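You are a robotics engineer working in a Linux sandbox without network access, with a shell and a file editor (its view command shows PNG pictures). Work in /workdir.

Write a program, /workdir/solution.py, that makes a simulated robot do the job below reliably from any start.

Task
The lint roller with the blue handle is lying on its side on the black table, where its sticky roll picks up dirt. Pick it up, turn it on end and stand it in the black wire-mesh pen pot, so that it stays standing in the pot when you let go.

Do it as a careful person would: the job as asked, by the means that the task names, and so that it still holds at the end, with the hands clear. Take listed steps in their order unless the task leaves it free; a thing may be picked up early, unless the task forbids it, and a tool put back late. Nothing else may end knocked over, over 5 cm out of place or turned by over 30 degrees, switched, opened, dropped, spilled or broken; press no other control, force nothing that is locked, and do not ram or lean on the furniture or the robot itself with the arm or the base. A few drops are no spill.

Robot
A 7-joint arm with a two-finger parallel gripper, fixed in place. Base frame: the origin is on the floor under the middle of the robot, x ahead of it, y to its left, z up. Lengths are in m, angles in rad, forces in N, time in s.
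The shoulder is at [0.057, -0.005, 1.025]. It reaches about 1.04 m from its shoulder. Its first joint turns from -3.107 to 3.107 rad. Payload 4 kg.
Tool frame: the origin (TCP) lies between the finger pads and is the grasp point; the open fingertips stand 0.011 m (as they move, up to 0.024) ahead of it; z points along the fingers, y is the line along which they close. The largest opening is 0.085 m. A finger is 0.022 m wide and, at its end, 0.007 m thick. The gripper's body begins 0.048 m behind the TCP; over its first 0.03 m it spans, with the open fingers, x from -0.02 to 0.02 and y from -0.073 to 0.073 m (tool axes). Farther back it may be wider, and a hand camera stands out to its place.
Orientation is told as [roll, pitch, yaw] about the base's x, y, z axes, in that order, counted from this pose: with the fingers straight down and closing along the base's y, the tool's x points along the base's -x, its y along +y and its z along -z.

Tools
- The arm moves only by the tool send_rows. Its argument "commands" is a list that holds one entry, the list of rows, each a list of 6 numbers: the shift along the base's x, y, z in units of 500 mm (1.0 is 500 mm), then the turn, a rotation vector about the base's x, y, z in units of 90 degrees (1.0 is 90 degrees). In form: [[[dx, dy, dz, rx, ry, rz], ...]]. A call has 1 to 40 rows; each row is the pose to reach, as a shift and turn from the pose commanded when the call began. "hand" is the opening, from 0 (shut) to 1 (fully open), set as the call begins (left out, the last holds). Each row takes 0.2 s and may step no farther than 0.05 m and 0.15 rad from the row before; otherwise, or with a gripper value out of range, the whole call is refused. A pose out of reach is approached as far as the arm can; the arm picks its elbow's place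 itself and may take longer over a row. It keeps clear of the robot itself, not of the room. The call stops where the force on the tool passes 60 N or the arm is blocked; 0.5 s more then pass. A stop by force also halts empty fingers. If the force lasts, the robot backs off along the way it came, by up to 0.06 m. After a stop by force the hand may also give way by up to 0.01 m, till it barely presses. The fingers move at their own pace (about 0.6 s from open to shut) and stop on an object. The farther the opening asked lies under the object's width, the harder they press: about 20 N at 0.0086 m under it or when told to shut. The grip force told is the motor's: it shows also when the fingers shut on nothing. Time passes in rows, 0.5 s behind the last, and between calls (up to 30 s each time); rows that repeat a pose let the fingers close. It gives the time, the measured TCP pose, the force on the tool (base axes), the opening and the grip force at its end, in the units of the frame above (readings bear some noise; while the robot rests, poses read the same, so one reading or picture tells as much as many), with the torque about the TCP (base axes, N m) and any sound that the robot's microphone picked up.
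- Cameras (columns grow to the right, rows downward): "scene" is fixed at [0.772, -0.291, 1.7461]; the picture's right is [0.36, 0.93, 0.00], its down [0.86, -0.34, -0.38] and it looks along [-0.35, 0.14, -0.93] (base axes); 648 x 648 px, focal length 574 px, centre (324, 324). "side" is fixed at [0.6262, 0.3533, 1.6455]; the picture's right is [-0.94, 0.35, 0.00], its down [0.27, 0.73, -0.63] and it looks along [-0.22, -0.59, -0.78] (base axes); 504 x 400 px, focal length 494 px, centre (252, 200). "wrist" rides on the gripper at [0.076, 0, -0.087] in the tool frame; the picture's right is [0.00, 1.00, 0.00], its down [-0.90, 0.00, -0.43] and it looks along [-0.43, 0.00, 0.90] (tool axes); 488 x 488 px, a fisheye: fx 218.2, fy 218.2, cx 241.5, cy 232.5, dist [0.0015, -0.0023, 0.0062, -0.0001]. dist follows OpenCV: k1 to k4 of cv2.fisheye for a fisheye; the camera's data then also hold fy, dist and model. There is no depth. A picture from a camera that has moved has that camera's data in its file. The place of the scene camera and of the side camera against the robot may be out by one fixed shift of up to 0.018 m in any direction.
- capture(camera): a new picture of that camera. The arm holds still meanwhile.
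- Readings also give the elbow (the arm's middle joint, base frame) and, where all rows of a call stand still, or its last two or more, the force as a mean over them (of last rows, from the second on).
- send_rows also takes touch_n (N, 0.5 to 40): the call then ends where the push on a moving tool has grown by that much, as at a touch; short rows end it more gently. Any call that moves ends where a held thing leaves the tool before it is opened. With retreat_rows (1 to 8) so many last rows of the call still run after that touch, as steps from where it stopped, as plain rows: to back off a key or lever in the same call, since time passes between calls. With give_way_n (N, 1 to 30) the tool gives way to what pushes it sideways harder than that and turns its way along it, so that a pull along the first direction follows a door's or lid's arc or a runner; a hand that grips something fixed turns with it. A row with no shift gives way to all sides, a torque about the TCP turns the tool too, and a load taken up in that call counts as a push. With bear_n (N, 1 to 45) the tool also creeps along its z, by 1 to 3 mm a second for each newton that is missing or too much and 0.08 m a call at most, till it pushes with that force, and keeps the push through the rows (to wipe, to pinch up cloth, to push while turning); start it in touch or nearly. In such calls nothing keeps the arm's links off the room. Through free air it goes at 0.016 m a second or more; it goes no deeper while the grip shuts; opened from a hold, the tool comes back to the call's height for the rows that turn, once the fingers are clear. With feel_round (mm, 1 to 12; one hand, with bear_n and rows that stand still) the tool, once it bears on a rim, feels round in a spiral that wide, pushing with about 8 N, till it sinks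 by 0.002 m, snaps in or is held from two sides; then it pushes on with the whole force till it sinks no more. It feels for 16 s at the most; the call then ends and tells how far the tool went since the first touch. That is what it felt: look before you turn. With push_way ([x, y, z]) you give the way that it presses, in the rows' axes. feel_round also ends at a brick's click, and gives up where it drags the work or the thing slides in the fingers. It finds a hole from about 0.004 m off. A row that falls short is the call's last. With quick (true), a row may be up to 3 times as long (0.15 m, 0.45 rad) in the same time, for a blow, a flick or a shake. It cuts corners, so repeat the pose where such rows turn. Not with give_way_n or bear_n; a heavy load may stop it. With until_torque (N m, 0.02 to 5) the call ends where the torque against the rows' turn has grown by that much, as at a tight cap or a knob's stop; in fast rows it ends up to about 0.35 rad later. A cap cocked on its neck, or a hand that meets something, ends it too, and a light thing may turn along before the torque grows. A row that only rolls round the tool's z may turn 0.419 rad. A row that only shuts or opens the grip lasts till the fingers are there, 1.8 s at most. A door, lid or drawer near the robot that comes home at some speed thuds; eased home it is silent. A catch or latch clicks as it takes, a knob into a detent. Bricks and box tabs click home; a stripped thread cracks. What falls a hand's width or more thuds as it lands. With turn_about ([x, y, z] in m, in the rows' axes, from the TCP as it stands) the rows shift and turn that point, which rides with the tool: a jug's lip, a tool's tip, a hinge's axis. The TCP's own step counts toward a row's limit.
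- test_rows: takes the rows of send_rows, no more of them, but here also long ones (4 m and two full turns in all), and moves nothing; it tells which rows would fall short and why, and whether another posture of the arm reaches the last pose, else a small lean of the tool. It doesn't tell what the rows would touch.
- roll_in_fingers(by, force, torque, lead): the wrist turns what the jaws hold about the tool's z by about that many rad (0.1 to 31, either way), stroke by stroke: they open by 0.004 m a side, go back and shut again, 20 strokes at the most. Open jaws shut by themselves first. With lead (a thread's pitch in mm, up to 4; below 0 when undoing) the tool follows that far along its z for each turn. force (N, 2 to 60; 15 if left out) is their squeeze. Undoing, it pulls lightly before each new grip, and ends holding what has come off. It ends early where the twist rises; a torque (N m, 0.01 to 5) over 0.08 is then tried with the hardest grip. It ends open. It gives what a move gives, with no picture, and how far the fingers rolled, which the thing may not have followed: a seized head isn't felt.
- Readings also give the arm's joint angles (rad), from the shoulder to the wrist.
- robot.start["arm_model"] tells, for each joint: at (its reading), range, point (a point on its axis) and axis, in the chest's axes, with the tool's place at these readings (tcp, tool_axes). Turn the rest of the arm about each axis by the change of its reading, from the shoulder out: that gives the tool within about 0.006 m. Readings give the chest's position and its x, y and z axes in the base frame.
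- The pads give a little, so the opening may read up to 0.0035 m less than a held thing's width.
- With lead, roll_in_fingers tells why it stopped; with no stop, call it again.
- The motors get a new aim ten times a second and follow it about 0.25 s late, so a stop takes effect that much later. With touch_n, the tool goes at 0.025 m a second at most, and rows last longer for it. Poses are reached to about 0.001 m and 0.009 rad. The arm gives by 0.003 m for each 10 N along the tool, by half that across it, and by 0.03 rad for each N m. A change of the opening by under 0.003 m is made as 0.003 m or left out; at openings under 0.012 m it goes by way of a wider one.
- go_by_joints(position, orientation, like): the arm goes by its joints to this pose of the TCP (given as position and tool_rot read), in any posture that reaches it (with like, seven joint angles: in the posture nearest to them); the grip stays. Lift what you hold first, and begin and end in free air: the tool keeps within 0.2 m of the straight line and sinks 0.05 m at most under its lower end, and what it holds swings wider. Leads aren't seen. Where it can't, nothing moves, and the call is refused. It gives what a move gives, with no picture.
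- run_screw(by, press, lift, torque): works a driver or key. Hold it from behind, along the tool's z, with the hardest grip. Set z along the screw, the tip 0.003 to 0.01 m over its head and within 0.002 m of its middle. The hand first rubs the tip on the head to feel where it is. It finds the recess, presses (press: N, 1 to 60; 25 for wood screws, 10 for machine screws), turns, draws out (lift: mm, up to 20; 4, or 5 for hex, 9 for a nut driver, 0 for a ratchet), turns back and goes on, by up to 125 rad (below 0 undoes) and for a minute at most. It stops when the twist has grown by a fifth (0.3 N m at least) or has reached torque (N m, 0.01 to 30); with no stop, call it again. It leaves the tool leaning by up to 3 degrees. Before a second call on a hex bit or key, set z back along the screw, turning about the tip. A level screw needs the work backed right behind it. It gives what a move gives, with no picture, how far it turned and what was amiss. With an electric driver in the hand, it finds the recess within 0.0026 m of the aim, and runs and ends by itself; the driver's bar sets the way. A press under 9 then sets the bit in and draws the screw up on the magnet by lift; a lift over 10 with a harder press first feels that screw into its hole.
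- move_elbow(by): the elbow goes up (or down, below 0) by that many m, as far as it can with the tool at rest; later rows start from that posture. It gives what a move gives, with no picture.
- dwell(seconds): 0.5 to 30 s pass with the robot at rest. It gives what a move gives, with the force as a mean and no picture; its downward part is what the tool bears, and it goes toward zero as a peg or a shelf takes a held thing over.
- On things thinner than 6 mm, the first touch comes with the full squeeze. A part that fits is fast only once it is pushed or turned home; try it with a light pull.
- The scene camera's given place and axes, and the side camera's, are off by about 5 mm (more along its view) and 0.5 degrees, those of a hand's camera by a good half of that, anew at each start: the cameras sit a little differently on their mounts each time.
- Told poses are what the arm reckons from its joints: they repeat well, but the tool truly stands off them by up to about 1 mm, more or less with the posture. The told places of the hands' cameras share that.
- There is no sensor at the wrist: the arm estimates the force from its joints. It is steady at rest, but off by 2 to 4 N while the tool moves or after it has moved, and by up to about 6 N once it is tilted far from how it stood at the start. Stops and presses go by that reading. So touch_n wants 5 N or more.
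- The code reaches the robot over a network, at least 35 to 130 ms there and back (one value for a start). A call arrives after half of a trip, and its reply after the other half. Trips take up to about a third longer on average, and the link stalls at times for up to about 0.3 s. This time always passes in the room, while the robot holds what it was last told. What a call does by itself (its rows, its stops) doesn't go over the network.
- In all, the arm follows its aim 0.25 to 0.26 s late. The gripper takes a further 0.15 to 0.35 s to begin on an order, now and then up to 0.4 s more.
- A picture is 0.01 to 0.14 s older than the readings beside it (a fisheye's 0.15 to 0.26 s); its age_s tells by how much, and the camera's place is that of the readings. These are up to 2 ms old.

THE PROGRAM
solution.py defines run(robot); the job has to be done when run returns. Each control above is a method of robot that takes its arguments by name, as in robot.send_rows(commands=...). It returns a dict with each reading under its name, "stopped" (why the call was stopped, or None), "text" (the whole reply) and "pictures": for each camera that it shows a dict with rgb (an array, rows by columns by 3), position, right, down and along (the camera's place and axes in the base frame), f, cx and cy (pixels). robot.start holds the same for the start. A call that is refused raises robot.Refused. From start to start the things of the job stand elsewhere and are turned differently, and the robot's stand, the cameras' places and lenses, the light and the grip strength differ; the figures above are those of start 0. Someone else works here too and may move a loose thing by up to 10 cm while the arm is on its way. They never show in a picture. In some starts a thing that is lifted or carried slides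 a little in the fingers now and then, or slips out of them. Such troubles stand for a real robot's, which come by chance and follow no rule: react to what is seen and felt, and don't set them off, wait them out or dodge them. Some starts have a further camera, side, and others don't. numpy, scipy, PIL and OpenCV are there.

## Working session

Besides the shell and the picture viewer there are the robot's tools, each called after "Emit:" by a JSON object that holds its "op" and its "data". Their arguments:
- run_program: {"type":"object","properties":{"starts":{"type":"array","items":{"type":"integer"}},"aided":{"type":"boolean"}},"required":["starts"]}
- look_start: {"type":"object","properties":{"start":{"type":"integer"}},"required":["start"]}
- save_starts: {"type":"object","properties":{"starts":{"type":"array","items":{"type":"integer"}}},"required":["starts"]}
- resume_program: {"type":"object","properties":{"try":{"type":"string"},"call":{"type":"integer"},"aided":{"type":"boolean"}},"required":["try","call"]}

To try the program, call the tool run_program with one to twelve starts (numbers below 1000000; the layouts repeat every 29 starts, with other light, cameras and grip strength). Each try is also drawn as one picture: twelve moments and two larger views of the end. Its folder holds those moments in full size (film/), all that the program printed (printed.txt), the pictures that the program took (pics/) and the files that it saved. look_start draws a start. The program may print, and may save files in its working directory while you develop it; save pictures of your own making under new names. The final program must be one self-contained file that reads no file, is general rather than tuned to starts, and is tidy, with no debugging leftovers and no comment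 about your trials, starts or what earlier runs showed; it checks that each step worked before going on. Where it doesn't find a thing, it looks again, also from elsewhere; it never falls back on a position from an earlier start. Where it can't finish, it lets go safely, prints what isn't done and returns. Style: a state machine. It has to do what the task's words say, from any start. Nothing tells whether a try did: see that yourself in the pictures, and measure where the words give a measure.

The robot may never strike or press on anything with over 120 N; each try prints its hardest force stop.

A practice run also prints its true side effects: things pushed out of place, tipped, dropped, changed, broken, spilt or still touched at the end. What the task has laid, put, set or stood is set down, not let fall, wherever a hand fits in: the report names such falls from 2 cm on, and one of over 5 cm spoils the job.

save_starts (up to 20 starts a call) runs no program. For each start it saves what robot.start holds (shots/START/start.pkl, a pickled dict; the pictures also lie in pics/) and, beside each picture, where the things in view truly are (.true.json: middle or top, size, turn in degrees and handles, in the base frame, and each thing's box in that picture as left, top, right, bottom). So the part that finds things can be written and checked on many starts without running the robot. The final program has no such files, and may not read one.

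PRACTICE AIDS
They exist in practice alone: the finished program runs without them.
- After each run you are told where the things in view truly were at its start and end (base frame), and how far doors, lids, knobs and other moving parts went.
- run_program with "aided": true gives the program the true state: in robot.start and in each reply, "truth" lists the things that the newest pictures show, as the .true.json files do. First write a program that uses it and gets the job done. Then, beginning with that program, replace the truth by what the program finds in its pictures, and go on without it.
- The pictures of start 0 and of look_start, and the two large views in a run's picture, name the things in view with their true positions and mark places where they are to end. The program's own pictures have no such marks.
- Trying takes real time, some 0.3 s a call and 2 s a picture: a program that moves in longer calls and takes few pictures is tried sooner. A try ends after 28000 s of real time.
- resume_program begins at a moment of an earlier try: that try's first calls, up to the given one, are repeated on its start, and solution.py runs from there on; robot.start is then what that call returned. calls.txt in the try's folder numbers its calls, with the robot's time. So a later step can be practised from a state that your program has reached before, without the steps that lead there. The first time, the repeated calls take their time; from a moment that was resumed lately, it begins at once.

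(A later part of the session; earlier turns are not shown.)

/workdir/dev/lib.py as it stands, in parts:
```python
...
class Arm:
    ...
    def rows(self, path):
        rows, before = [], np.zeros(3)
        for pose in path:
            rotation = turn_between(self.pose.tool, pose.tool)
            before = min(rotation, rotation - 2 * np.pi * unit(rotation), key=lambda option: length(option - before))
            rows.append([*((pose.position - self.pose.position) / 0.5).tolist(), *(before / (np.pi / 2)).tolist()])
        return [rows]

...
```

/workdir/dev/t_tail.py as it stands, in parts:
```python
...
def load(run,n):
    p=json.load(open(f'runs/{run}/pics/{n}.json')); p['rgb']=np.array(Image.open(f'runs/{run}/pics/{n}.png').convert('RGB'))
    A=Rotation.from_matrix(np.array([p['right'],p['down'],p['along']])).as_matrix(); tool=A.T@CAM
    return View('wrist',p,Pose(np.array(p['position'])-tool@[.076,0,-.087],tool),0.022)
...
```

```bash
cd /workdir && sed -n 900,1445p solution.py
```

```text
        return path + [goal]

    def best_carries(self, held, joints_now, path, bearing, costs):
        """Of many paths, those that leave the arm able to stand the roller in the pot, each with its bearing.

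        In case the roller slides or falls, paths far from the pot and from the table's edge come first,
        and those that keep the hand from banking: between slanted pads it would swing aside and roll away.
        """
        way_in = self.way_in(held, bearing)
        costs = costs + self.kinematics.path_strain(np.tile(joints_now, (len(bearing), 1)), path + way_in)
        costs += self.crowding(path) + self.crowding(way_in, mind_pot=False)
        for before, pose in zip([self.kinematics.forward(joints_now[None])[2]] + path, path):
            roller = in_base(held, pose)
            slid = Roller(roller.middle + 0.08 * roller.axis, roller.axis)
            near_pot = ramp(-np.minimum(self.pot_distance(roller), self.pot_distance(slid)), -0.13, -0.04)
            near_edge = ramp(-self.table.top(spine(roller)).min(1), -0.12, 0)
            banked = ramp(np.abs(pose.tool[:, 2, 1]), 0.17, 0.4)
            costs += (1.5 + 10 * (near_pot + near_edge + banked)) * travel(before, pose)
        return [(bearing[i], [chosen(pose, i) for pose in path]) for i in cheapest(costs, 12)]

    def lookouts(self, place, joints_now):
        """Poses with postures from which the wrist camera has a clear view of a place, the best first."""
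        bearing, wrist_side = combinations(np.radians(np.arange(0, 360, 20)), (1, -1))
        ahead = level(bearing)
        above = Roller(np.append(place[:2], TABLE_Z + 0.3) - 0.08 * ahead, ahead)
        poses = grasp_pose(above, BEST_GRIP)
        pulled = self.kinematics.pulled_in(poses)
        joints = self.kinematics.inverse(pulled, wrist_side)
        costs = self.kinematics.strain(joints) + self.crowding([pulled]) + 10 * length(pulled.position - poses.position)
        costs += 0.3 * np.abs(joints - joints_now).max(1)
        return [(chosen(pulled, i), joints[i]) for i in cheapest(costs, 4)]


# ---------------------------------------------------------------- the arm

TOOL_DOWN = np.diag([-1.0, 1.0, -1.0])
FULL_OPENING = 0.085
# Heights of the TCP at which the hand clears the pot, and a standing roller too.
FREE_HEIGHT, SAFE_HEIGHT = POT_RIM_Z + 0.09, POT_FLOOR_Z + 2 * HALF_LENGTH + 0.09


class Dropped(Exception):
    """The roller has left the fingers."""


class Arm:
    """The robot's controls, in terms of poses."""

    ROWS_PER_CALL = 34

    def __init__(self, robot):
        self.robot = robot
        self.fixed_cameras = [camera for camera in robot.start["pictures"] if camera != "wrist"]
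        self.mount = None
        self.holding, self.trail = False, []
        self.note(robot.start)

    def note(self, reply):
        tool = Rotation.from_euler("xyz", reply["tool_rot"]).as_matrix() @ TOOL_DOWN
        self.pose = Pose(np.array(reply["position"], float), tool)
        self.joints = np.array(reply["joint angles"], float)
        self.opening = reply["grip_width"]
        self.stopped = bool(reply.get("stopped"))
        if self.holding and self.opening < 0.013:
            self.holding = False
            raise Dropped

    def view(self, camera, picture):
        if camera != "wrist":
            return View(camera, picture)
        view = View(camera, picture, self.pose, self.opening)
        if self.mount is not None:
            view.position += self.pose.tool @ self.mount
        return view

    def look(self, camera):
        return self.view(camera, self.robot.capture(camera=camera)["pictures"][camera])

    def fixed_views(self):
        return (self.look(camera) for camera in self.fixed_cameras)

    def is_at(self, pose):
        return (length(pose.position - self.pose.position) < 0.005
                and length(turn_between(self.pose.tool, pose.tool)) < 0.04)

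    def rows(self, path):
        rows, before = [], np.zeros(3)
        for pose in path:
            rotation = turn_between(self.pose.tool, pose.tool)
            before = min(rotation, rotation - 2 * np.pi * unit(rotation), key=lambda option: length(option - before))
            rows.append([*((pose.position - self.pose.position) / 0.5).tolist(), *(before / (np.pi / 2)).tolist()])
        return [rows]

    def can_follow(self, path):
        try:
            return not self.robot.test_rows(commands=self.rows(path)).get("would fall short")
        except self.robot.Refused:
            return False

    def follow(self, path, step=0.026, touch=None):
        """Move through some poses, by about `step` a row; tells whether the last was reached.

        Free moves start and end softly.  With `touch` (N) the pace is even and a touch ends the move.
        """
        positions = np.array([pose.position for pose in [self.pose, *path]])
        tools = np.array([pose.tool for pose in [self.pose, *path]])
        spans = travel(Pose(positions[:-1], tools[:-1]), Pose(positions[1:], tools[1:])) / step
        marks = np.concatenate([[0], np.cumsum(spans + 1e-6)])
        turning = Slerp(marks, Rotation.from_matrix(tools))
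        calls = int(np.ceil(marks[-1] / (self.ROWS_PER_CALL - 2)))
        shares = np.linspace(0, 1, int(np.ceil(marks[-1] / calls)) + 3)[1:]
        if touch is None:
            shares = shares ** 2 * (3 - 2 * shares)
        for call in range(calls):
            at = np.minimum((call + shares) / calls * marks[-1], marks[-1])
            places = np.stack([np.interp(at, marks, values) for values in positions.T], -1)
            poses = [Pose(*pair) for pair in zip(places, turning(at).as_matrix())]
            options = {} if touch is None else {"touch_n": touch}
            self.note(self.robot.send_rows(commands=self.rows(poses), **options))
            if self.holding:
                self.trail += [pose for pose, mark in zip(path, marks[1:]) if at[0] <= mark < at[-1]] + [self.pose]
            if self.stopped or not self.is_at(poses[-1]):
                return False
        return True

    def swing_to(self, pose, joints):
        """Go through free air to a pose, in the posture nearest to `joints`; tells whether it was reached."""
        orientation = Rotation.from_matrix(pose.tool @ TOOL_DOWN).as_euler("xyz")
        try:
            self.note(self.robot.go_by_joints(position=pose.position.tolist(), orientation=orientation.tolist(),
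                                              like=joints.tolist()))
        except self.robot.Refused:
            return False
        return self.is_at(pose)

    def set_hand(self, opening):
        self.holding = False
        self.note(self.robot.send_rows(commands=[[[0.0] * 6] * 5], hand=opening / FULL_OPENING))

    def grip(self):
        """Shut the hand; tells whether it holds something as thick as the handle."""
        self.set_hand(0.0)
        self.holding, self.trail = 0.016 < self.opening < 0.034, [self.pose]
        return self.holding

    def rest(self, seconds):
        self.note(self.robot.dwell(seconds=seconds))


# ---------------------------------------------------------------- the job

class State(Enum):
    SURVEY = "finding the roller and the pot"
    SEARCH = "looking for the roller and the pot from elsewhere"
    APPROACH = "reaching the roller"
    INSPECT = "measuring the roller's place"
    TAKE = "taking the handle"
    RELAY = "bringing the roller within better reach"
    LAY_DOWN = "laying the roller down again"
    LIFT = "lifting the roller"
    UPEND = "turning the roller on end beside the pot"
    SET_DOWN = "setting the roller down to take it anew"
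    CARRY = "bringing the roller over the pot"
    ALIGN = "centring the roller over the pot"
    LOWER = "lowering the roller into the pot"
    SEAT = "setting the roller on the pot's floor"
    RELEASE = "letting go of the roller"
    VERIFY = "seeing that the roller stands in the pot"
    RECOVER = "getting clear after a mishap"
    GIVE_UP = "giving up"
    END = "the end"


class Job:
    """The state machine.  Each state's method does one step, checks it and returns the next state."""

    MOST_VISITS = 30
    MOVED_AT_MOST = 0.15
    CLOSE_DOUBT, WRIST_DOUBT, FIXED_DOUBT = 0.004, 0.006, 0.025

    def __init__(self, robot):
        self.robot = robot
        self.arm = Arm(robot)
        self.kinematics = Kinematics(robot.start)
        self.planner = Planner(self.kinematics)
        self.visits = Counter()
        self.trouble = ""
        self.pot_sightings = {}
        self.roller = None
        self.grasp, self.failed_grips, self.missed_takes = None, [], 0
        self.held, self.laying_height, self.upending_place = None, None, None
        self.bearing, self.failed_bearings = None, []
        self.blind_looks, self.corrections = 0, 0

    def run(self):
        state = State.SURVEY
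        while state is not State.END:
            self.visits[state] += 1
            if self.visits[state] > self.MOST_VISITS:
                self.trouble, state = f"no success in {state.value}", State.GIVE_UP
            try:
                state = getattr(self, state.name.lower())()
            except (Dropped, self.robot.Refused):
                state = State.END if state is State.GIVE_UP else State.RECOVER

    # Steps that several states share.

    def see_pot(self, view, roller, anywhere=False):
        """Bring the pot's place up to date from a view; tells whether the view shows it."""
        planner = self.planner
        anywhere = anywhere or planner.pot is None
        centre, reach = (self.kinematics.shoulder, 1.0) if anywhere else (planner.pot, self.MOVED_AT_MOST)
        place = find_pot(view, centre, reach, roller)
        if place is None:
            return False
        before = self.pot_sightings.get(view.camera, planner.pot)
        if view.hand is not None:
            planner.pot, planner.pot_doubt = place, self.WRIST_DOUBT
        elif planner.pot is None or length(place - before) > (0.006 if view.camera in self.pot_sightings else 0.04):
            planner.pot, planner.pot_doubt = place, self.FIXED_DOUBT
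        self.pot_sightings[view.camera] = place
        return True

    def check_pot(self, view, roller):
        """Look for the pot in a wrist view, else with the fixed cameras; tells how far it has moved."""
        before = self.planner.pot
        any(self.see_pot(each, roller) for each in itertools.chain([view], self.arm.fixed_views()))
        return length(self.planner.pot - before)

    def see_held(self):
        """Measure how the roller sits in the fingers.  Gives the view, or None if it does not show that."""
        view = self.arm.look("wrist")
        held = find_held_roller(view, self.held)
        if held is None:
            self.arm.rest(0.5)  # A fresh reading tells whether the roller is still there.
            return None
        self.held = held
        return view

    def held_foot(self):
        roller = in_base(self.held, self.arm.pose)
        return roller.middle + HALF_LENGTH * roller.axis

    def seated_pose(self):
        return upright_pose(self.held, np.append(self.planner.pot[:2], POT_FLOOR_Z), self.bearing)

    def clear_rim(self):
        """Go straight up till the held roller is well above the pot."""
        lacking = HIGH_CARRY_Z - self.held_foot()[2]
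        if lacking > 0.005:
            self.arm.follow([raised(self.arm.pose, lacking)], step=0.01)

    def rise(self, height=FREE_HEIGHT):
        """Go up to this height of the TCP, drawing in only as far as the reach demands."""
        lacking = height - self.arm.pose.position[2]
        return lacking < 0.005 or self.arm.follow(
            [self.kinematics.pulled_in(raised(self.arm.pose, share * lacking), margin)
             for share, margin in ((0.15, 0.002), (0.5, 0.01), (1.0, 0.015))], step=0.018)

    def let_go(self, opening, distance):
        self.arm.set_hand(opening)
        return self.arm.follow([backed(self.arm.pose, distance)], step=0.012)

    def choose_carry(self, options):
        """The first of these paths that the arm can follow, and go on from into the pot; or None."""
        for bearing, path in options:
            if self.arm.can_follow(path + self.planner.way_in(self.held, bearing)):
                self.bearing, self.corrections = bearing, 0
                return path
        self.trouble = "the arm cannot hold the roller upright over the pot"
        return None

    def stands_in_pot(self, views):
        for view in views:
            roller = find_potted_roller(view, self.planner.pot)
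            if roller is not None and self.see_pot(view, roller):
                foot = roller.middle + HALF_LENGTH * roller.axis
                if length((foot - self.pot_sightings[view.camera])[:2]) < POT_RADIUS - 0.01:
                    return True
        return False

    def calibrate(self, view, roller):
        """Learn where the wrist camera truly sits from a second view, with the hand turned about its axis."""
        home = self.arm.pose
        spun = self.planner.spin(home, self.arm.joints)
        if spun is not None and self.arm.follow([spun]):
            second = self.arm.look("wrist")
            self.arm.mount = mount_error([view, second], roller)
            self.see_pot(second, roller)
        self.arm.follow([home])

    def grip_handle(self):
        """From just short of the handle: look once more, close in and grip.  Tells whether it is held as meant."""
        arm = self.arm
        view = arm.look("wrist")
        roller = find_resting_roller(view, self.roller.middle, 0.12) or refit_resting_roller(view, self.roller)
        if roller is None or displacement(roller, self.roller) > 0.012 or self.check_pot(view, roller) > 0.02:
            return False
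        self.roller, pose = roller, grasp_pose(roller, self.grasp.grip)
        if not (arm.follow([backed(pose, 0.035), pose], step=0.005, touch=8) and arm.grip()):
            return False
        meant = self.held = in_tool(roller, arm.pose)
        return self.see_held() is not None and abs((self.held.middle - meant.middle) @ meant.axis) < 0.012

    # The states.

    def survey(self):
        arm, planner = self.arm, self.planner
        if self.visits[State.SURVEY] == 1:
            views = [arm.view(camera, self.robot.start["pictures"][camera]) for camera in arm.fixed_cameras + ["wrist"]]
        else:
            views = [*arm.fixed_views(), arm.look("wrist")]
        sightings = (find_resting_roller(view, self.kinematics.shoulder, 1.15) for view in views)
        roller = next((found for found in sightings if found is not None), None)
        if any(self.see_pot(view, roller) for view in views):
            self.see_pot(views[-1], roller)
        if planner.pot is None:
            return State.SEARCH
        if roller is None or is_standing(roller) and planner.pot_distance(roller) < 0:
            return State.VERIFY if self.stands_in_pot(views) else State.SEARCH
        roller = find_resting_roller(views[-1], roller.middle, HALF_LENGTH + 0.03) or roller
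        if planner.table is None:
            planner.table = TableMap(views, roller, planner.pot, arm.pose)
        self.roller, self.failed_grips = roller, []
        return State.APPROACH

    def search(self):
        scene = View("scene", self.robot.start["pictures"]["scene"])
        middle = scene.position + scene.axes[2] * (TABLE_Z - scene.position[2]) / scene.axes[2, 2]
        turn_index = self.visits[State.SEARCH] - 1
        swing, distance = (0.0, -0.45, 0.45)[turn_index % 3], (0.7, 0.5, 0.9)[turn_index // 3 % 3]
        shoulder = self.kinematics.shoulder
        place = shoulder + distance * level(heading(middle - shoulder) + swing)
        if self.planner.pot is not None and turn_index % 4 == 0:
            place = self.planner.pot
        self.rise(SAFE_HEIGHT)
        any(self.arm.swing_to(pose, joints) for pose, joints in self.planner.lookouts(place, self.arm.joints))
        return State.SURVEY

    def approach(self):
        self.rise(SAFE_HEIGHT if is_standing(self.roller) else FREE_HEIGHT)
        for self.grasp in self.planner.grasps(self.roller, self.arm.joints, self.failed_grips):
            pose = grasp_pose(self.roller, self.grasp.grip)
            if self.arm.swing_to(self.planner.hover_pose(pose), self.grasp.joints):
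                if self.arm.can_follow(self.planner.descent(pose)):
                    return State.INSPECT
                self.failed_grips.append(self.grasp.grip)
        return State.SEARCH

    def inspect(self):
        view = self.arm.look("wrist")
        roller = find_resting_roller(view, self.roller.middle, self.MOVED_AT_MOST + HALF_LENGTH)
        if roller is None:
            return State.SEARCH if self.visits[State.INSPECT] % 2 == 0 else State.SURVEY
        moved = displacement(roller, self.roller)
        if self.arm.mount is None and moved < 0.05 and self.visits[State.INSPECT] < 5:
            self.calibrate(view, roller)
            return State.INSPECT
        self.roller = roller
        if self.check_pot(view, roller) > 0.012 or moved > 0.008:
            return State.APPROACH
        return State.TAKE

    def take(self):
        arm, grip = self.arm, self.grasp.grip
        hover, between, ready = self.planner.descent(grasp_pose(self.roller, grip))[:3]
        arm.set_hand(GRASP_OPENING)
        if arm.follow([hover, between, ready]) and self.grip_handle():
            self.missed_takes = 0
            return State.LIFT if self.grasp.for_pot else State.RELAY
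        arm.set_hand(GRASP_OPENING)
        arm.follow([backed(arm.pose, 0.03), between, hover], step=0.015)
        self.missed_takes += 1
        if self.missed_takes % 2:
            return State.INSPECT
        self.failed_grips.append(grip)
        return State.APPROACH

    def relay(self):
        arm = self.arm
        paths = self.planner.relays(self.roller, self.grasp.grip, arm.joints)
        path = next((path for path in paths if arm.can_follow(path)), None)
        if path is None:
            self.failed_grips.append(self.grasp.grip)
            self.laying_height = arm.trail[0].position[2]
        else:
            self.failed_grips, self.laying_height = [], path[-1].position[2]
            arm.follow(path[:-1], step=0.02)
        return State.LAY_DOWN

    def lay_down(self):
        arm = self.arm
        arm.follow([raised(arm.pose, self.laying_height - arm.pose.position[2])], step=0.003, touch=6)
        if arm.pose.position[2] > self.laying_height + 0.02 and self.visits[State.LAY_DOWN] % 3:
            return State.LAY_DOWN
        laid = in_base(self.held, arm.pose)
        self.roller = Roller(np.append(laid.middle[:2], LYING_Z), level(heading(laid.axis)))
        self.let_go(GRASP_OPENING, 0.05)
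        arm.follow([self.planner.hover_pose(self.arm.pose)])
        roller = find_resting_roller(arm.look("wrist"), self.roller.middle, self.MOVED_AT_MOST + HALF_LENGTH)
        if roller is None:
            return State.SURVEY
        self.roller = roller
        return State.APPROACH

    def lift(self):
        self.failed_bearings, self.blind_looks = [], 0
        self.planner.pot_doubt = max(self.planner.pot_doubt, self.WRIST_DOUBT)
        self.rise(self.planner.lifted(self.held, self.arm.pose).position[2])
        view = self.see_held()
        if view is None:
            self.arm.follow([self.kinematics.pulled_in(raised(self.arm.pose, 0.04))])
            return State.LIFT if self.visits[State.LIFT] % 3 else State.UPEND
        self.check_pot(view, in_base(self.held, self.arm.pose))
        return State.UPEND

    def upend(self):
        arm = self.arm
        path = self.choose_carry(self.planner.upendings(self.held, arm.pose, arm.joints))
        if path is None:
            return State.GIVE_UP
        self.upending_place = np.append(in_base(self.held, path[-1]).middle[:2], TABLE_Z)
        reached = arm.follow(path, step=0.022)
        view = self.see_held()
        if view is None or -self.held.middle @ self.held.axis < TAIL:
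            return State.SET_DOWN
        self.check_pot(view, in_base(self.held, arm.pose))
        return State.CARRY if reached else State.UPEND

    def set_down(self):
        arm = self.arm
        stood = upright_pose(self.held, self.upending_place, self.bearing)
        above = raised(stood, max(self.held_foot()[2] - TABLE_Z, 0.03))
        if np.isfinite(self.planner.crowding([chosen(stood, None)])[0]) and arm.can_follow([above, stood]):
            arm.follow([above], step=0.01)
        arm.follow([raised(arm.pose, TABLE_Z - 0.005 - self.held_foot()[2])], step=0.002, touch=6)
        arm.set_hand(GRASP_OPENING)
        return State.RECOVER

    def carry(self):
        arm = self.arm
        self.clear_rim()
        offset = LOOK_OFFSETS[self.blind_looks % len(LOOK_OFFSETS)]
        path = self.choose_carry(self.planner.carries(self.held, arm.joints, offset, self.failed_bearings))
        if path is None:
            return State.GIVE_UP
        return State.ALIGN if arm.follow(path, step=0.018) else State.CARRY

    def align(self):
        arm, planner = self.arm, self.planner
        view = self.see_held()
        roller = in_base(self.held, arm.pose)
        if view is not None and self.see_pot(view, roller):
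            planner.pot_doubt = self.CLOSE_DOUBT
        else:
            any(self.see_pot(each, roller, anywhere=self.blind_looks > 2) for each in arm.fixed_views())
        if view is None or planner.pot_doubt > self.CLOSE_DOUBT:
            self.blind_looks += 1
            if self.blind_looks > 3 * len(LOOK_OFFSETS):
                self.trouble = "the wrist camera does not show both the held roller and the pot"
                return State.GIVE_UP
            if self.blind_looks % 3 == 0:
                self.failed_bearings.append(self.bearing)
            return State.CARRY
        way_in = planner.way_in(self.held, self.bearing)
        if not arm.can_follow(way_in):
            self.failed_bearings.append(self.bearing)
            return State.CARRY
        tolerance = min(0.004 + 0.001 * self.corrections, 0.008)
        if length((self.held_foot() - planner.pot)[:2]) < tolerance and roller.axis[2] < -np.cos(12 * tolerance):
            return State.LOWER
        self.corrections += 1
        self.clear_rim()
        arm.follow(way_in[:1], step=0.015)
        return State.ALIGN

    def lower(self):
        arm = self.arm
        seated = self.seated_pose()
        centred = raised(seated, arm.pose.position[2] - seated.position[2])
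        arm.follow([centred, raised(seated, 0.012)], step=0.005, touch=5)
        view = self.see_held() or arm.look("wrist")
        height = self.held_foot()[2]
        if height < POT_FLOOR_Z + 0.04:
            if mesh_covers(view, in_base(self.held, arm.pose)):
                return State.SEAT
        elif height < POT_RIM_Z - 0.02 and self.visits[State.LOWER] % 3:
            return State.LOWER  # Past the rim, a light touch is no reason to turn back.
        self.clear_rim()
        self.planner.pot_doubt = self.WRIST_DOUBT
        if self.visits[State.LOWER] % 2:
            return State.ALIGN
        self.failed_bearings.append(self.bearing)
        return State.CARRY

    def seat(self):
        arm, seated = self.arm, self.seated_pose()
        if self.held_foot()[2] > POT_FLOOR_Z + 0.008:
            arm.follow([raised(seated, 0.007)], step=0.002, touch=5)
        arm.follow([raised(seated, -0.007)], step=0.001, touch=5)
        touched = arm.stopped
        self.see_held()
        if self.held_foot()[2] < POT_FLOOR_Z + (0.012 if touched else -0.005):
            return State.RELEASE
        if self.visits[State.SEAT] % 3:
            return State.SEAT
        self.clear_rim()
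        return State.ALIGN

    def release(self):
        self.let_go(FULL_OPENING, WITHDRAWAL)
        self.arm.follow([self.kinematics.pulled_in(raised(self.arm.pose, 0.06))], step=0.015)
        return State.VERIFY

    def verify(self):
        self.arm.rest(1.0)
        if self.stands_in_pot(itertools.chain([self.arm.look("wrist")], self.arm.fixed_views())):
            print("Done: the lint roller stands in the pen pot.")
            return State.END
        self.rise(SAFE_HEIGHT)
        return State.SURVEY

    def recover(self):
        if self.arm.holding:
            return State.LIFT if self.grasp.for_pot else State.RELAY
        self.let_go(GRASP_OPENING, 0.04)
        self.rise(SAFE_HEIGHT)
        self.arm.rest(1.5)
        return State.SURVEY

    def give_up(self):
        print(f"Not done: the lint roller is not seen standing in the pen pot ({self.trouble}).")
        arm = self.arm
        if arm.holding:
            if gap_to_pot(self.held_foot() + 0.02 * UP, self.planner.pot) > 0:
                taken = arm.trail[0]
                way_back = [pose for pose in arm.trail[::-1] if pose.position[2] > taken.position[2] + 0.015]
                arm.follow(way_back or [arm.pose])
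                arm.follow([taken], step=0.004, touch=6)
            self.let_go(GRASP_OPENING, 0.06)
        self.rise()
        return State.END


def run(robot):
    Job(robot).run()
```

```bash
cd /workdir && sed -n 40,82p runs/030_start340/calls.txt; ls runs/030_start340/pics | grep png; cat build.sh; ls *.py src
```

```text
40 66.6 s send_rows
41 66.7 s capture
42 67.3 s test_rows
43 70.0 s send_rows
44 70.1 s capture
45 70.8 s test_rows
46 71.9 s send_rows
47 72.0 s capture
48 72.6 s test_rows
49 74.2 s send_rows
50 74.3 s capture
51 76.1 s send_rows
52 76.2 s capture
53 76.7 s test_rows
54 79.2 s send_rows
55 79.2 s capture
56 81.5 s send_rows
57 81.6 s test_rows
58 85.2 s send_rows
59 85.2 s capture
60 85.9 s test_rows
61 87.6 s send_rows
62 87.6 s capture
63 89.3 s send_rows
64 89.3 s capture
65 89.9 s test_rows
66 92.3 s send_rows
67 92.4 s capture
68 94.6 s send_rows
69 94.7 s test_rows
70 95.9 s send_rows
71 96.0 s capture
72 96.5 s test_rows
73 101.9 s send_rows
74 102.0 s capture
75 104.0 s send_rows
76 106.8 s send_rows
77 106.9 s capture
78 109.7 s send_rows
79 112.8 s send_rows
80 114.8 s send_rows
81 116.4 s dwell
82 116.4 s capture
000_scene.png
000_side.png
000_wrist.png
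004_wrist.png
007_wrist.png
010_wrist.png
011_scene.png
014_wrist.png
015_scene.png
018_wrist.png
019_scene.png
023_wrist.png
032_wrist.png
036_wrist.png
039_wrist.png
040_scene.png
044_wrist.png
046_wrist.png
050_wrist.png
053_wrist.png
057_wrist.png
060_wrist.png
062_wrist.png
066_wrist.png
071_wrist.png
074_wrist.png
076_wrist.png
080_wrist.png
084_wrist.png
088_wrist.png
091_wrist.png
098_wrist.png
#!/bin/bash
# build.sh [dev]
cd /workdir
python3 - "$1" <<'PY'
import glob,sys
s="\n\n\n".join(open(f).read().strip("\n") for f in sorted(glob.glob('src/*.py')))+"\n"
open('dev/lib.py','w').write(s)
if sys.argv[1]=='dev': s+=open('dev/debug_tail.py').read()
open('solution.py','w').write(s)
PY
python3 -c "import solution" && wc -l solution.py
crops.py
mont.py
solution.py
summ.py

src:
10_head.py
20_vision.py
30_plan.py
40_arm.py
50_job.py
```

```bash
cd /workdir && cat mont.py; python3 - <<'E'
from PIL import Image, ImageDraw
import glob,json
names=['053','057','060','062','066','071','074','076','080','084','088','091']
W=400
im=Image.new('RGB',(W*4,W*3))
for i,n in enumerate(names):
    p=Image.open(f'runs/030_start340/pics/{n}_wrist.png').convert('RGB').resize((W,W))
    ImageDraw.Draw(p).text((4,4),n,fill=(255,255,0))
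    im.paste(p,((i%4)*W,(i//4)*W))
    j=json.load(open(f'runs/030_start340/pics/{n}_wrist.json'))
    print(n,[round(v,4) for v in j['position']])
im.save('/tmp/m340.png')
E
```

```text
import pickle,sys,numpy as np,cv2
cam=sys.argv[1]; ids=range(int(sys.argv[2]),int(sys.argv[3])); 
ims=[]
for i in ids:
    s=pickle.load(open(f'shots/{i}/start.pkl','rb'))
    if cam not in s['pictures']: continue
    im=s['pictures'][cam]['rgb'][:,:,::-1].copy()
    im=cv2.resize(im,(480,480),interpolation=cv2.INTER_AREA)
    cv2.putText(im,str(i),(5,25),0,0.9,(0,255,255),2)
    ims.append(im)
while len(ims)%4: ims.append(np.zeros_like(ims[0]))
cv2.imwrite(sys.argv[4],np.vstack([np.hstack(ims[k:k+4]) for k in range(0,len(ims),4)]))
053 [0.5002, 0.0511, 1.0075]
057 [0.5017, 0.0523, 1.0099]
060 [0.5054, 0.0486, 0.9988]
062 [0.5049, 0.0493, 1.0084]
066 [0.5048, 0.0478, 0.9778]
071 [0.4253, 0.0352, 1.0086]
074 [0.4233, 0.0389, 0.9997]
076 [0.4234, 0.0383, 1.0048]
080 [0.4221, 0.0379, 0.9733]
084 [0.4228, 0.0371, 1.0047]
088 [0.422, 0.0383, 0.8977]
091 [0.4232, 0.0396, 0.8876]
```

View /tmp/m340.png

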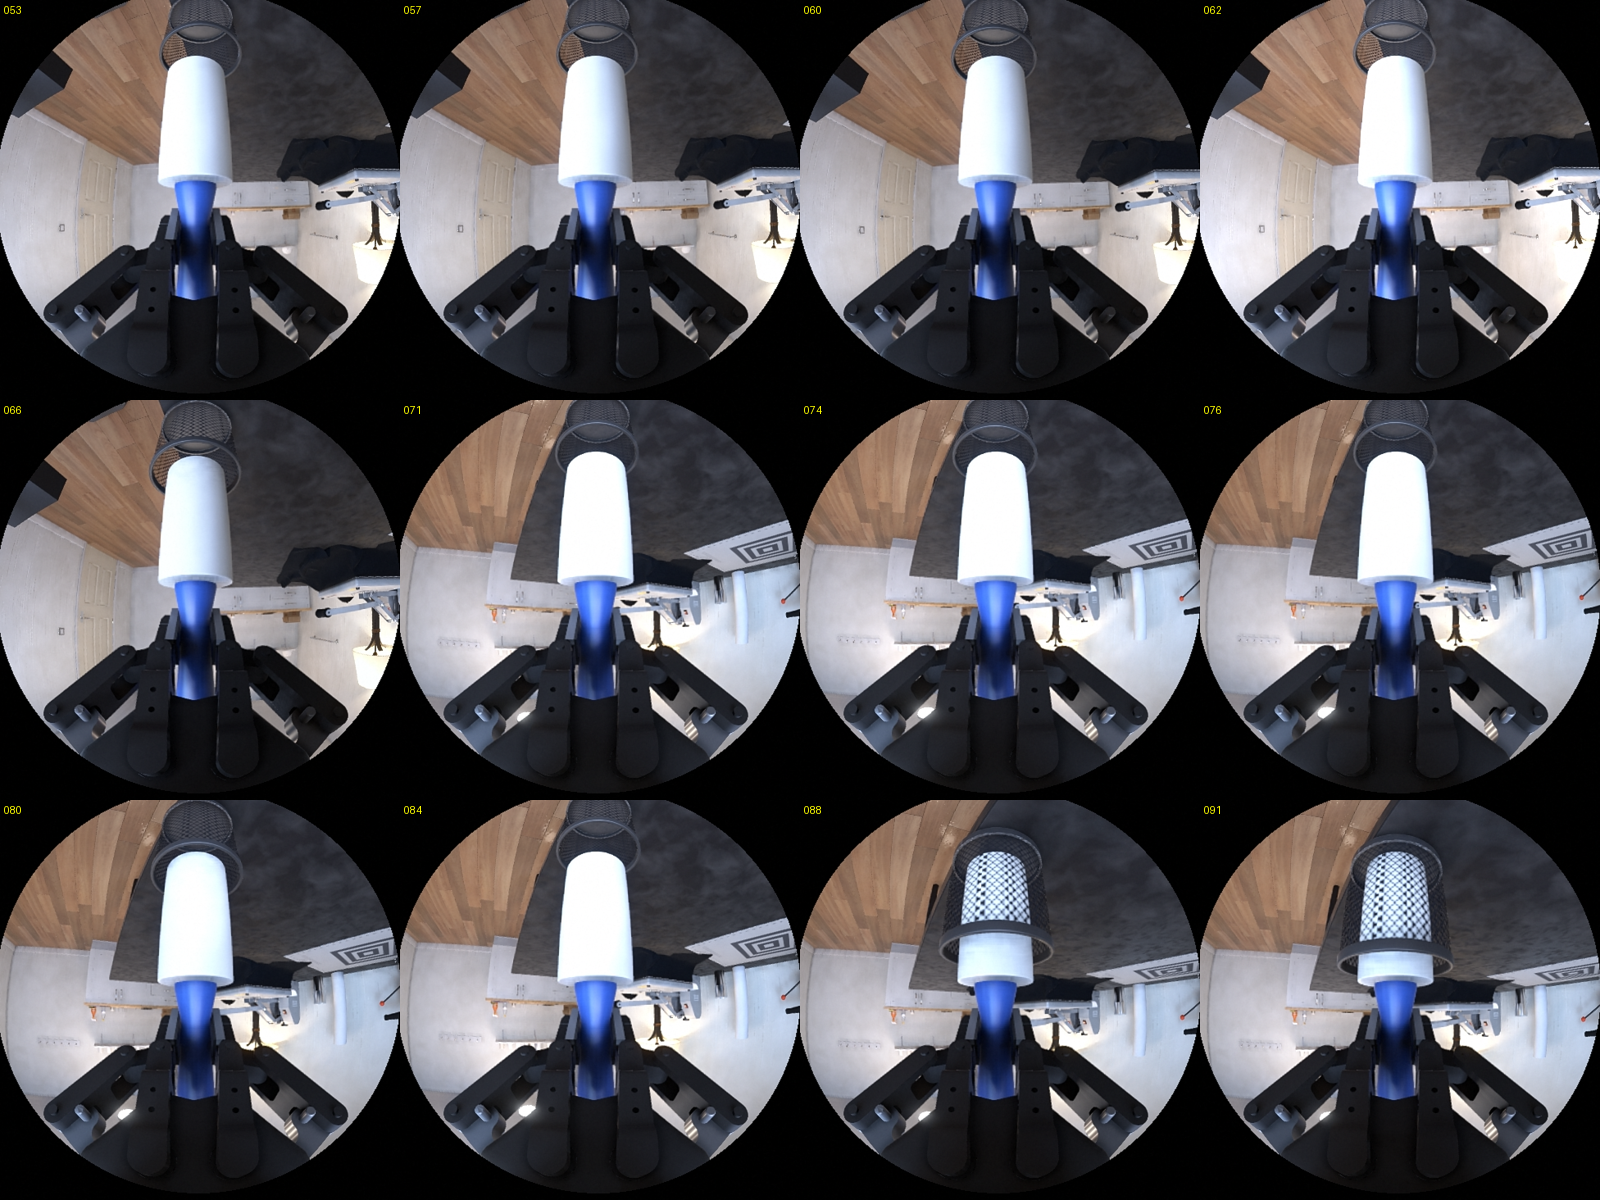

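```bash
cd /workdir && cp solution.py /workdir/final_030.py && cat dev/debug_tail.py; for d in runs/02[4-9]_start*; do n=$(grep -c "LOWER" $d/printed.txt); echo "$d $n"; done | awk '{c[$2]++} END{for(k in c) print k, c[k]}'; sed -n 1,60p runs/029_start320/printed.txt | cut -c1-200
```

```text
# ======== development only ========
import pickle as _pk, time as _time
_LOG = []; _OUT = []
def _p(*a):
    _OUT.append(' '.join(str(x) for x in a)); open('trace.txt', 'w').write('\n'.join(_OUT) + '\n')
class _Spy:
    def __init__(s, robot): s._r = robot; s.start = robot.start; s.Refused = robot.Refused; s.last = robot.start; s.job = None; s.n = 0; s.truth = {t['name']: t for t in robot.start.get('truth') or []}
    def __getattr__(s, name):
        f = getattr(s._r, name)
        def call(**kw):
            s.n += 1
            try: r = f(**kw)
            except s._r.Refused as e:
                _p('   #%d' % s.n, name, 'REFUSED', str(e)[:200]); raise
            if name == 'capture':
                s.truth = {t['name']: t for t in r.get('truth') or []}
                j = s.job
                _LOG.append((s.state, kw['camera'], r['pictures'][kw['camera']], {k: v for k, v in s.last.items() if k not in ('pictures', 'truth')}, r.get('truth'), dict(n=s.n, mount=j.arm.mount, held=j.held and tuple(j.held), pot=j.planner.pot, roller=j.roller and tuple(j.roller))))
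            elif name == 'test_rows':
                if r.get('would fall short'): _p('   #%d' % s.n, 'test_rows short', str(r['would fall short'])[:160])
            else:
                s.last = r
                _p('   #%d' % s.n, name, len(kw['commands'][0]) if 'commands' in kw else '', {k: v for k, v in kw.items() if k in ('hand', 'touch_n')}, 't', r['time_s'], 'p', np.round(r['position'], 3), 'F', r['ft_force'], 'w', r['grip_width'], r['gripper_force'], 'q', np.round(r['joint angles'], 2), r['stopped'] or '', {k: v for k, v in r.items() if k not in s.start and k not in ('stopped', 'text', 'pictures', 'truth') and 'mean' not in k and 'joints allow' not in k} or '')
            return r
        return call
def run(robot):
    np.set_printoptions(precision=3, suppress=True, linewidth=220)
    spy = _Spy(robot); job = spy.job = Job(spy); seq = []; g = globals()
    def true_roller():
        t = spy.truth
        if 'lint roller' in t and 'sticky roll' in t: return Roller(np.array(t['lint roller']['centre']), unit(np.array(t['sticky roll']['axis'])))
    def wrap_fn(name, report):
        f = g[name]
        def w(*a):
            r = f(*a); _p('     ', name, report(r, *a)); return r
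        g[name] = w
    def rep_roller(r, view, *a):
        t = true_roller()
        if r is None: return view.camera + ' None'
        return '%s %s %s' % (view.camera, r.middle, r.axis) + (' ERR %s ax %.1f' % (np.round(1000 * (r.middle - t.middle), 1), np.degrees(length(r.axis - t.axis))) if t else '')
    def rep_held(r, view, e):
        t = true_roller()
        if r is None: return 'None'
        o = 'station %.1f lean %.1f side %.1f off %.1f' % (-1000 * r.middle @ r.axis, np.degrees(np.arctan2(r.axis[2], r.axis[0])), np.degrees(r.axis[1]), 1000 * np.cross(r.axis, r.middle)[1])
        if t:
            b = in_base(r, view.hand); o += ' ERRfoot %s ax %.1f' % (np.round(1000 * (b.middle + .108 * b.axis - t.middle - .108 * t.axis), 1), np.degrees(length(b.axis - t.axis)))
        return o
    def rep_pot(r, view, centre, reach, roller=None):
        t = spy.truth.get('pen pot'); pl, sc = g['_last']
        return '%s %s score %.2f at %s' % (view.camera, 'None' if r is None else 'ok', sc, pl[:2]) + (' ERR %s' % np.round(1000 * (pl[:2] - t['centre'][:2]), 1) if t else '')
    pm = g['pot_match']
    def pm2(*a): g['_last'] = pm(*a); return g['_last']
    g['pot_match'] = pm2
    wrap_fn('find_resting_roller', rep_roller); wrap_fn('find_potted_roller', rep_roller); wrap_fn('find_held_roller', rep_held); wrap_fn('find_pot', rep_pot)
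    wrap_fn('mount_error', lambda r, *a: r if r is None else np.round(1000 * r, 1))
    for st in State:
        if st is State.END: continue
        def mk(st, f):
            def w():
                spy.state = st.name; seq.append(st.name[:4].lower())
                _p(st.name, ('lean %.0f bank %.0f face %d pot %d' % (*np.degrees(job.grasp.grip[:2]), job.grasp.grip.facing, job.grasp.for_pot)) if st is State.TAKE else '')
                return f()
            return w
        setattr(job, st.name.lower(), mk(st, getattr(job, st.name.lower())))
    if '_scenario' in g: _scenario(job)
    try: job.run()
    finally:
        print(' '.join(seq), 't', spy.last['time_s']); _pk.dump(_LOG, open('log.pkl', 'wb'))
0 61sed: can't read runs/029_start320/printed.txt: No such file or directory
```

```bash
cd /workdir && python3 - <<'E'
import glob,collections,re
c=collections.Counter(); rows=[]
for f in sorted(glob.glob('runs/*_start*/trace.txt')):
    if int(f.split('/')[1][:3])<15: continue
    t=open(f).read().split('\n')
    n=sum(l.startswith('LOWER') for l in t)
    c[n]+=1
    if n>1: rows.append((f,n))
print(c); print(rows)
E
./build.sh dev
```

```text
Counter({1: 86, 0: 4, 2: 2, 4: 1})
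[('runs/024_start272/trace.txt', 2), ('runs/025_start282/trace.txt', 2), ('runs/029_start308/trace.txt', 4)]
1515 solution.py
```

Emit:
{"op": "run_program", "data": {"starts": [340,333]}}

```text
start 340: the program ran to its end; ended at 119 s after 83 calls; force stops 0; side effects: none; picture: runs/031_start340/film.png
truly, at the start (base frame, m): lint roller middle [0.733, -0.159, 0.786], turned 145.0 degrees; pen pot middle [0.483, -0.066, 0.809], turned -92.0 degrees; sticky roll middle [0.689, -0.128, 0.786], turned to 0.0 degrees (shut 0.0, open 360.0)
truly, at the end (base frame, m): lint roller middle [0.481, -0.066, 0.872], turned 46.0 degrees; pen pot middle [0.483, -0.066, 0.809], turned -92.0 degrees; sticky roll middle [0.481, -0.066, 0.818], turned to 0.7 degrees (shut 0.0, open 360.0)
truly, parts that move: sticky roll turns from 0 (shut) to 360 (open) degrees: 0 at the start, 0 to 1.4 on the way, 0.7 at the end
Done: the lint roller stands in the pen pot.
surv appr insp insp appr insp take rela lay_ appr insp take lift upen carr reco surv appr insp take lift upen carr alig alig lowe seat rele veri t 119.1

start 333: the program ran to its end; ended at 68 s after 37 calls; force stops 0; side effects: none; picture: runs/031_start333/film.png
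truly, at the start (base frame, m): lint roller middle [0.762, -0.159, 0.786], turned 24.0 degrees; pen pot middle [0.449, -0.119, 0.809], turned 127.0 degrees
truly, at the end (base frame, m): lint roller middle [0.446, -0.123, 0.872], turned -155.0 degrees; pen pot middle [0.449, -0.119, 0.809], turned 127.0 degrees; sticky roll middle [0.446, -0.123, 0.818], turned to -0.0 degrees (shut 0.0, open 360.0); wave transfer middle [0.715, 0.195, 0.76], its own corners [[0.67, 0.249, 0.76], [0.661, 0.149, 0.76], [0.76, 0.141, 0.76], [0.769, 0.24, 0.76]], 100% lying open
truly, parts that move: sticky roll turns from 0 (shut) to 360 (open) degrees: 0 at the start, -0.1 to 0.2 on the way, -0 at the end
Done: the lint roller stands in the pen pot.
surv appr insp insp take lift upen carr alig lowe seat rele veri t 68.0
```

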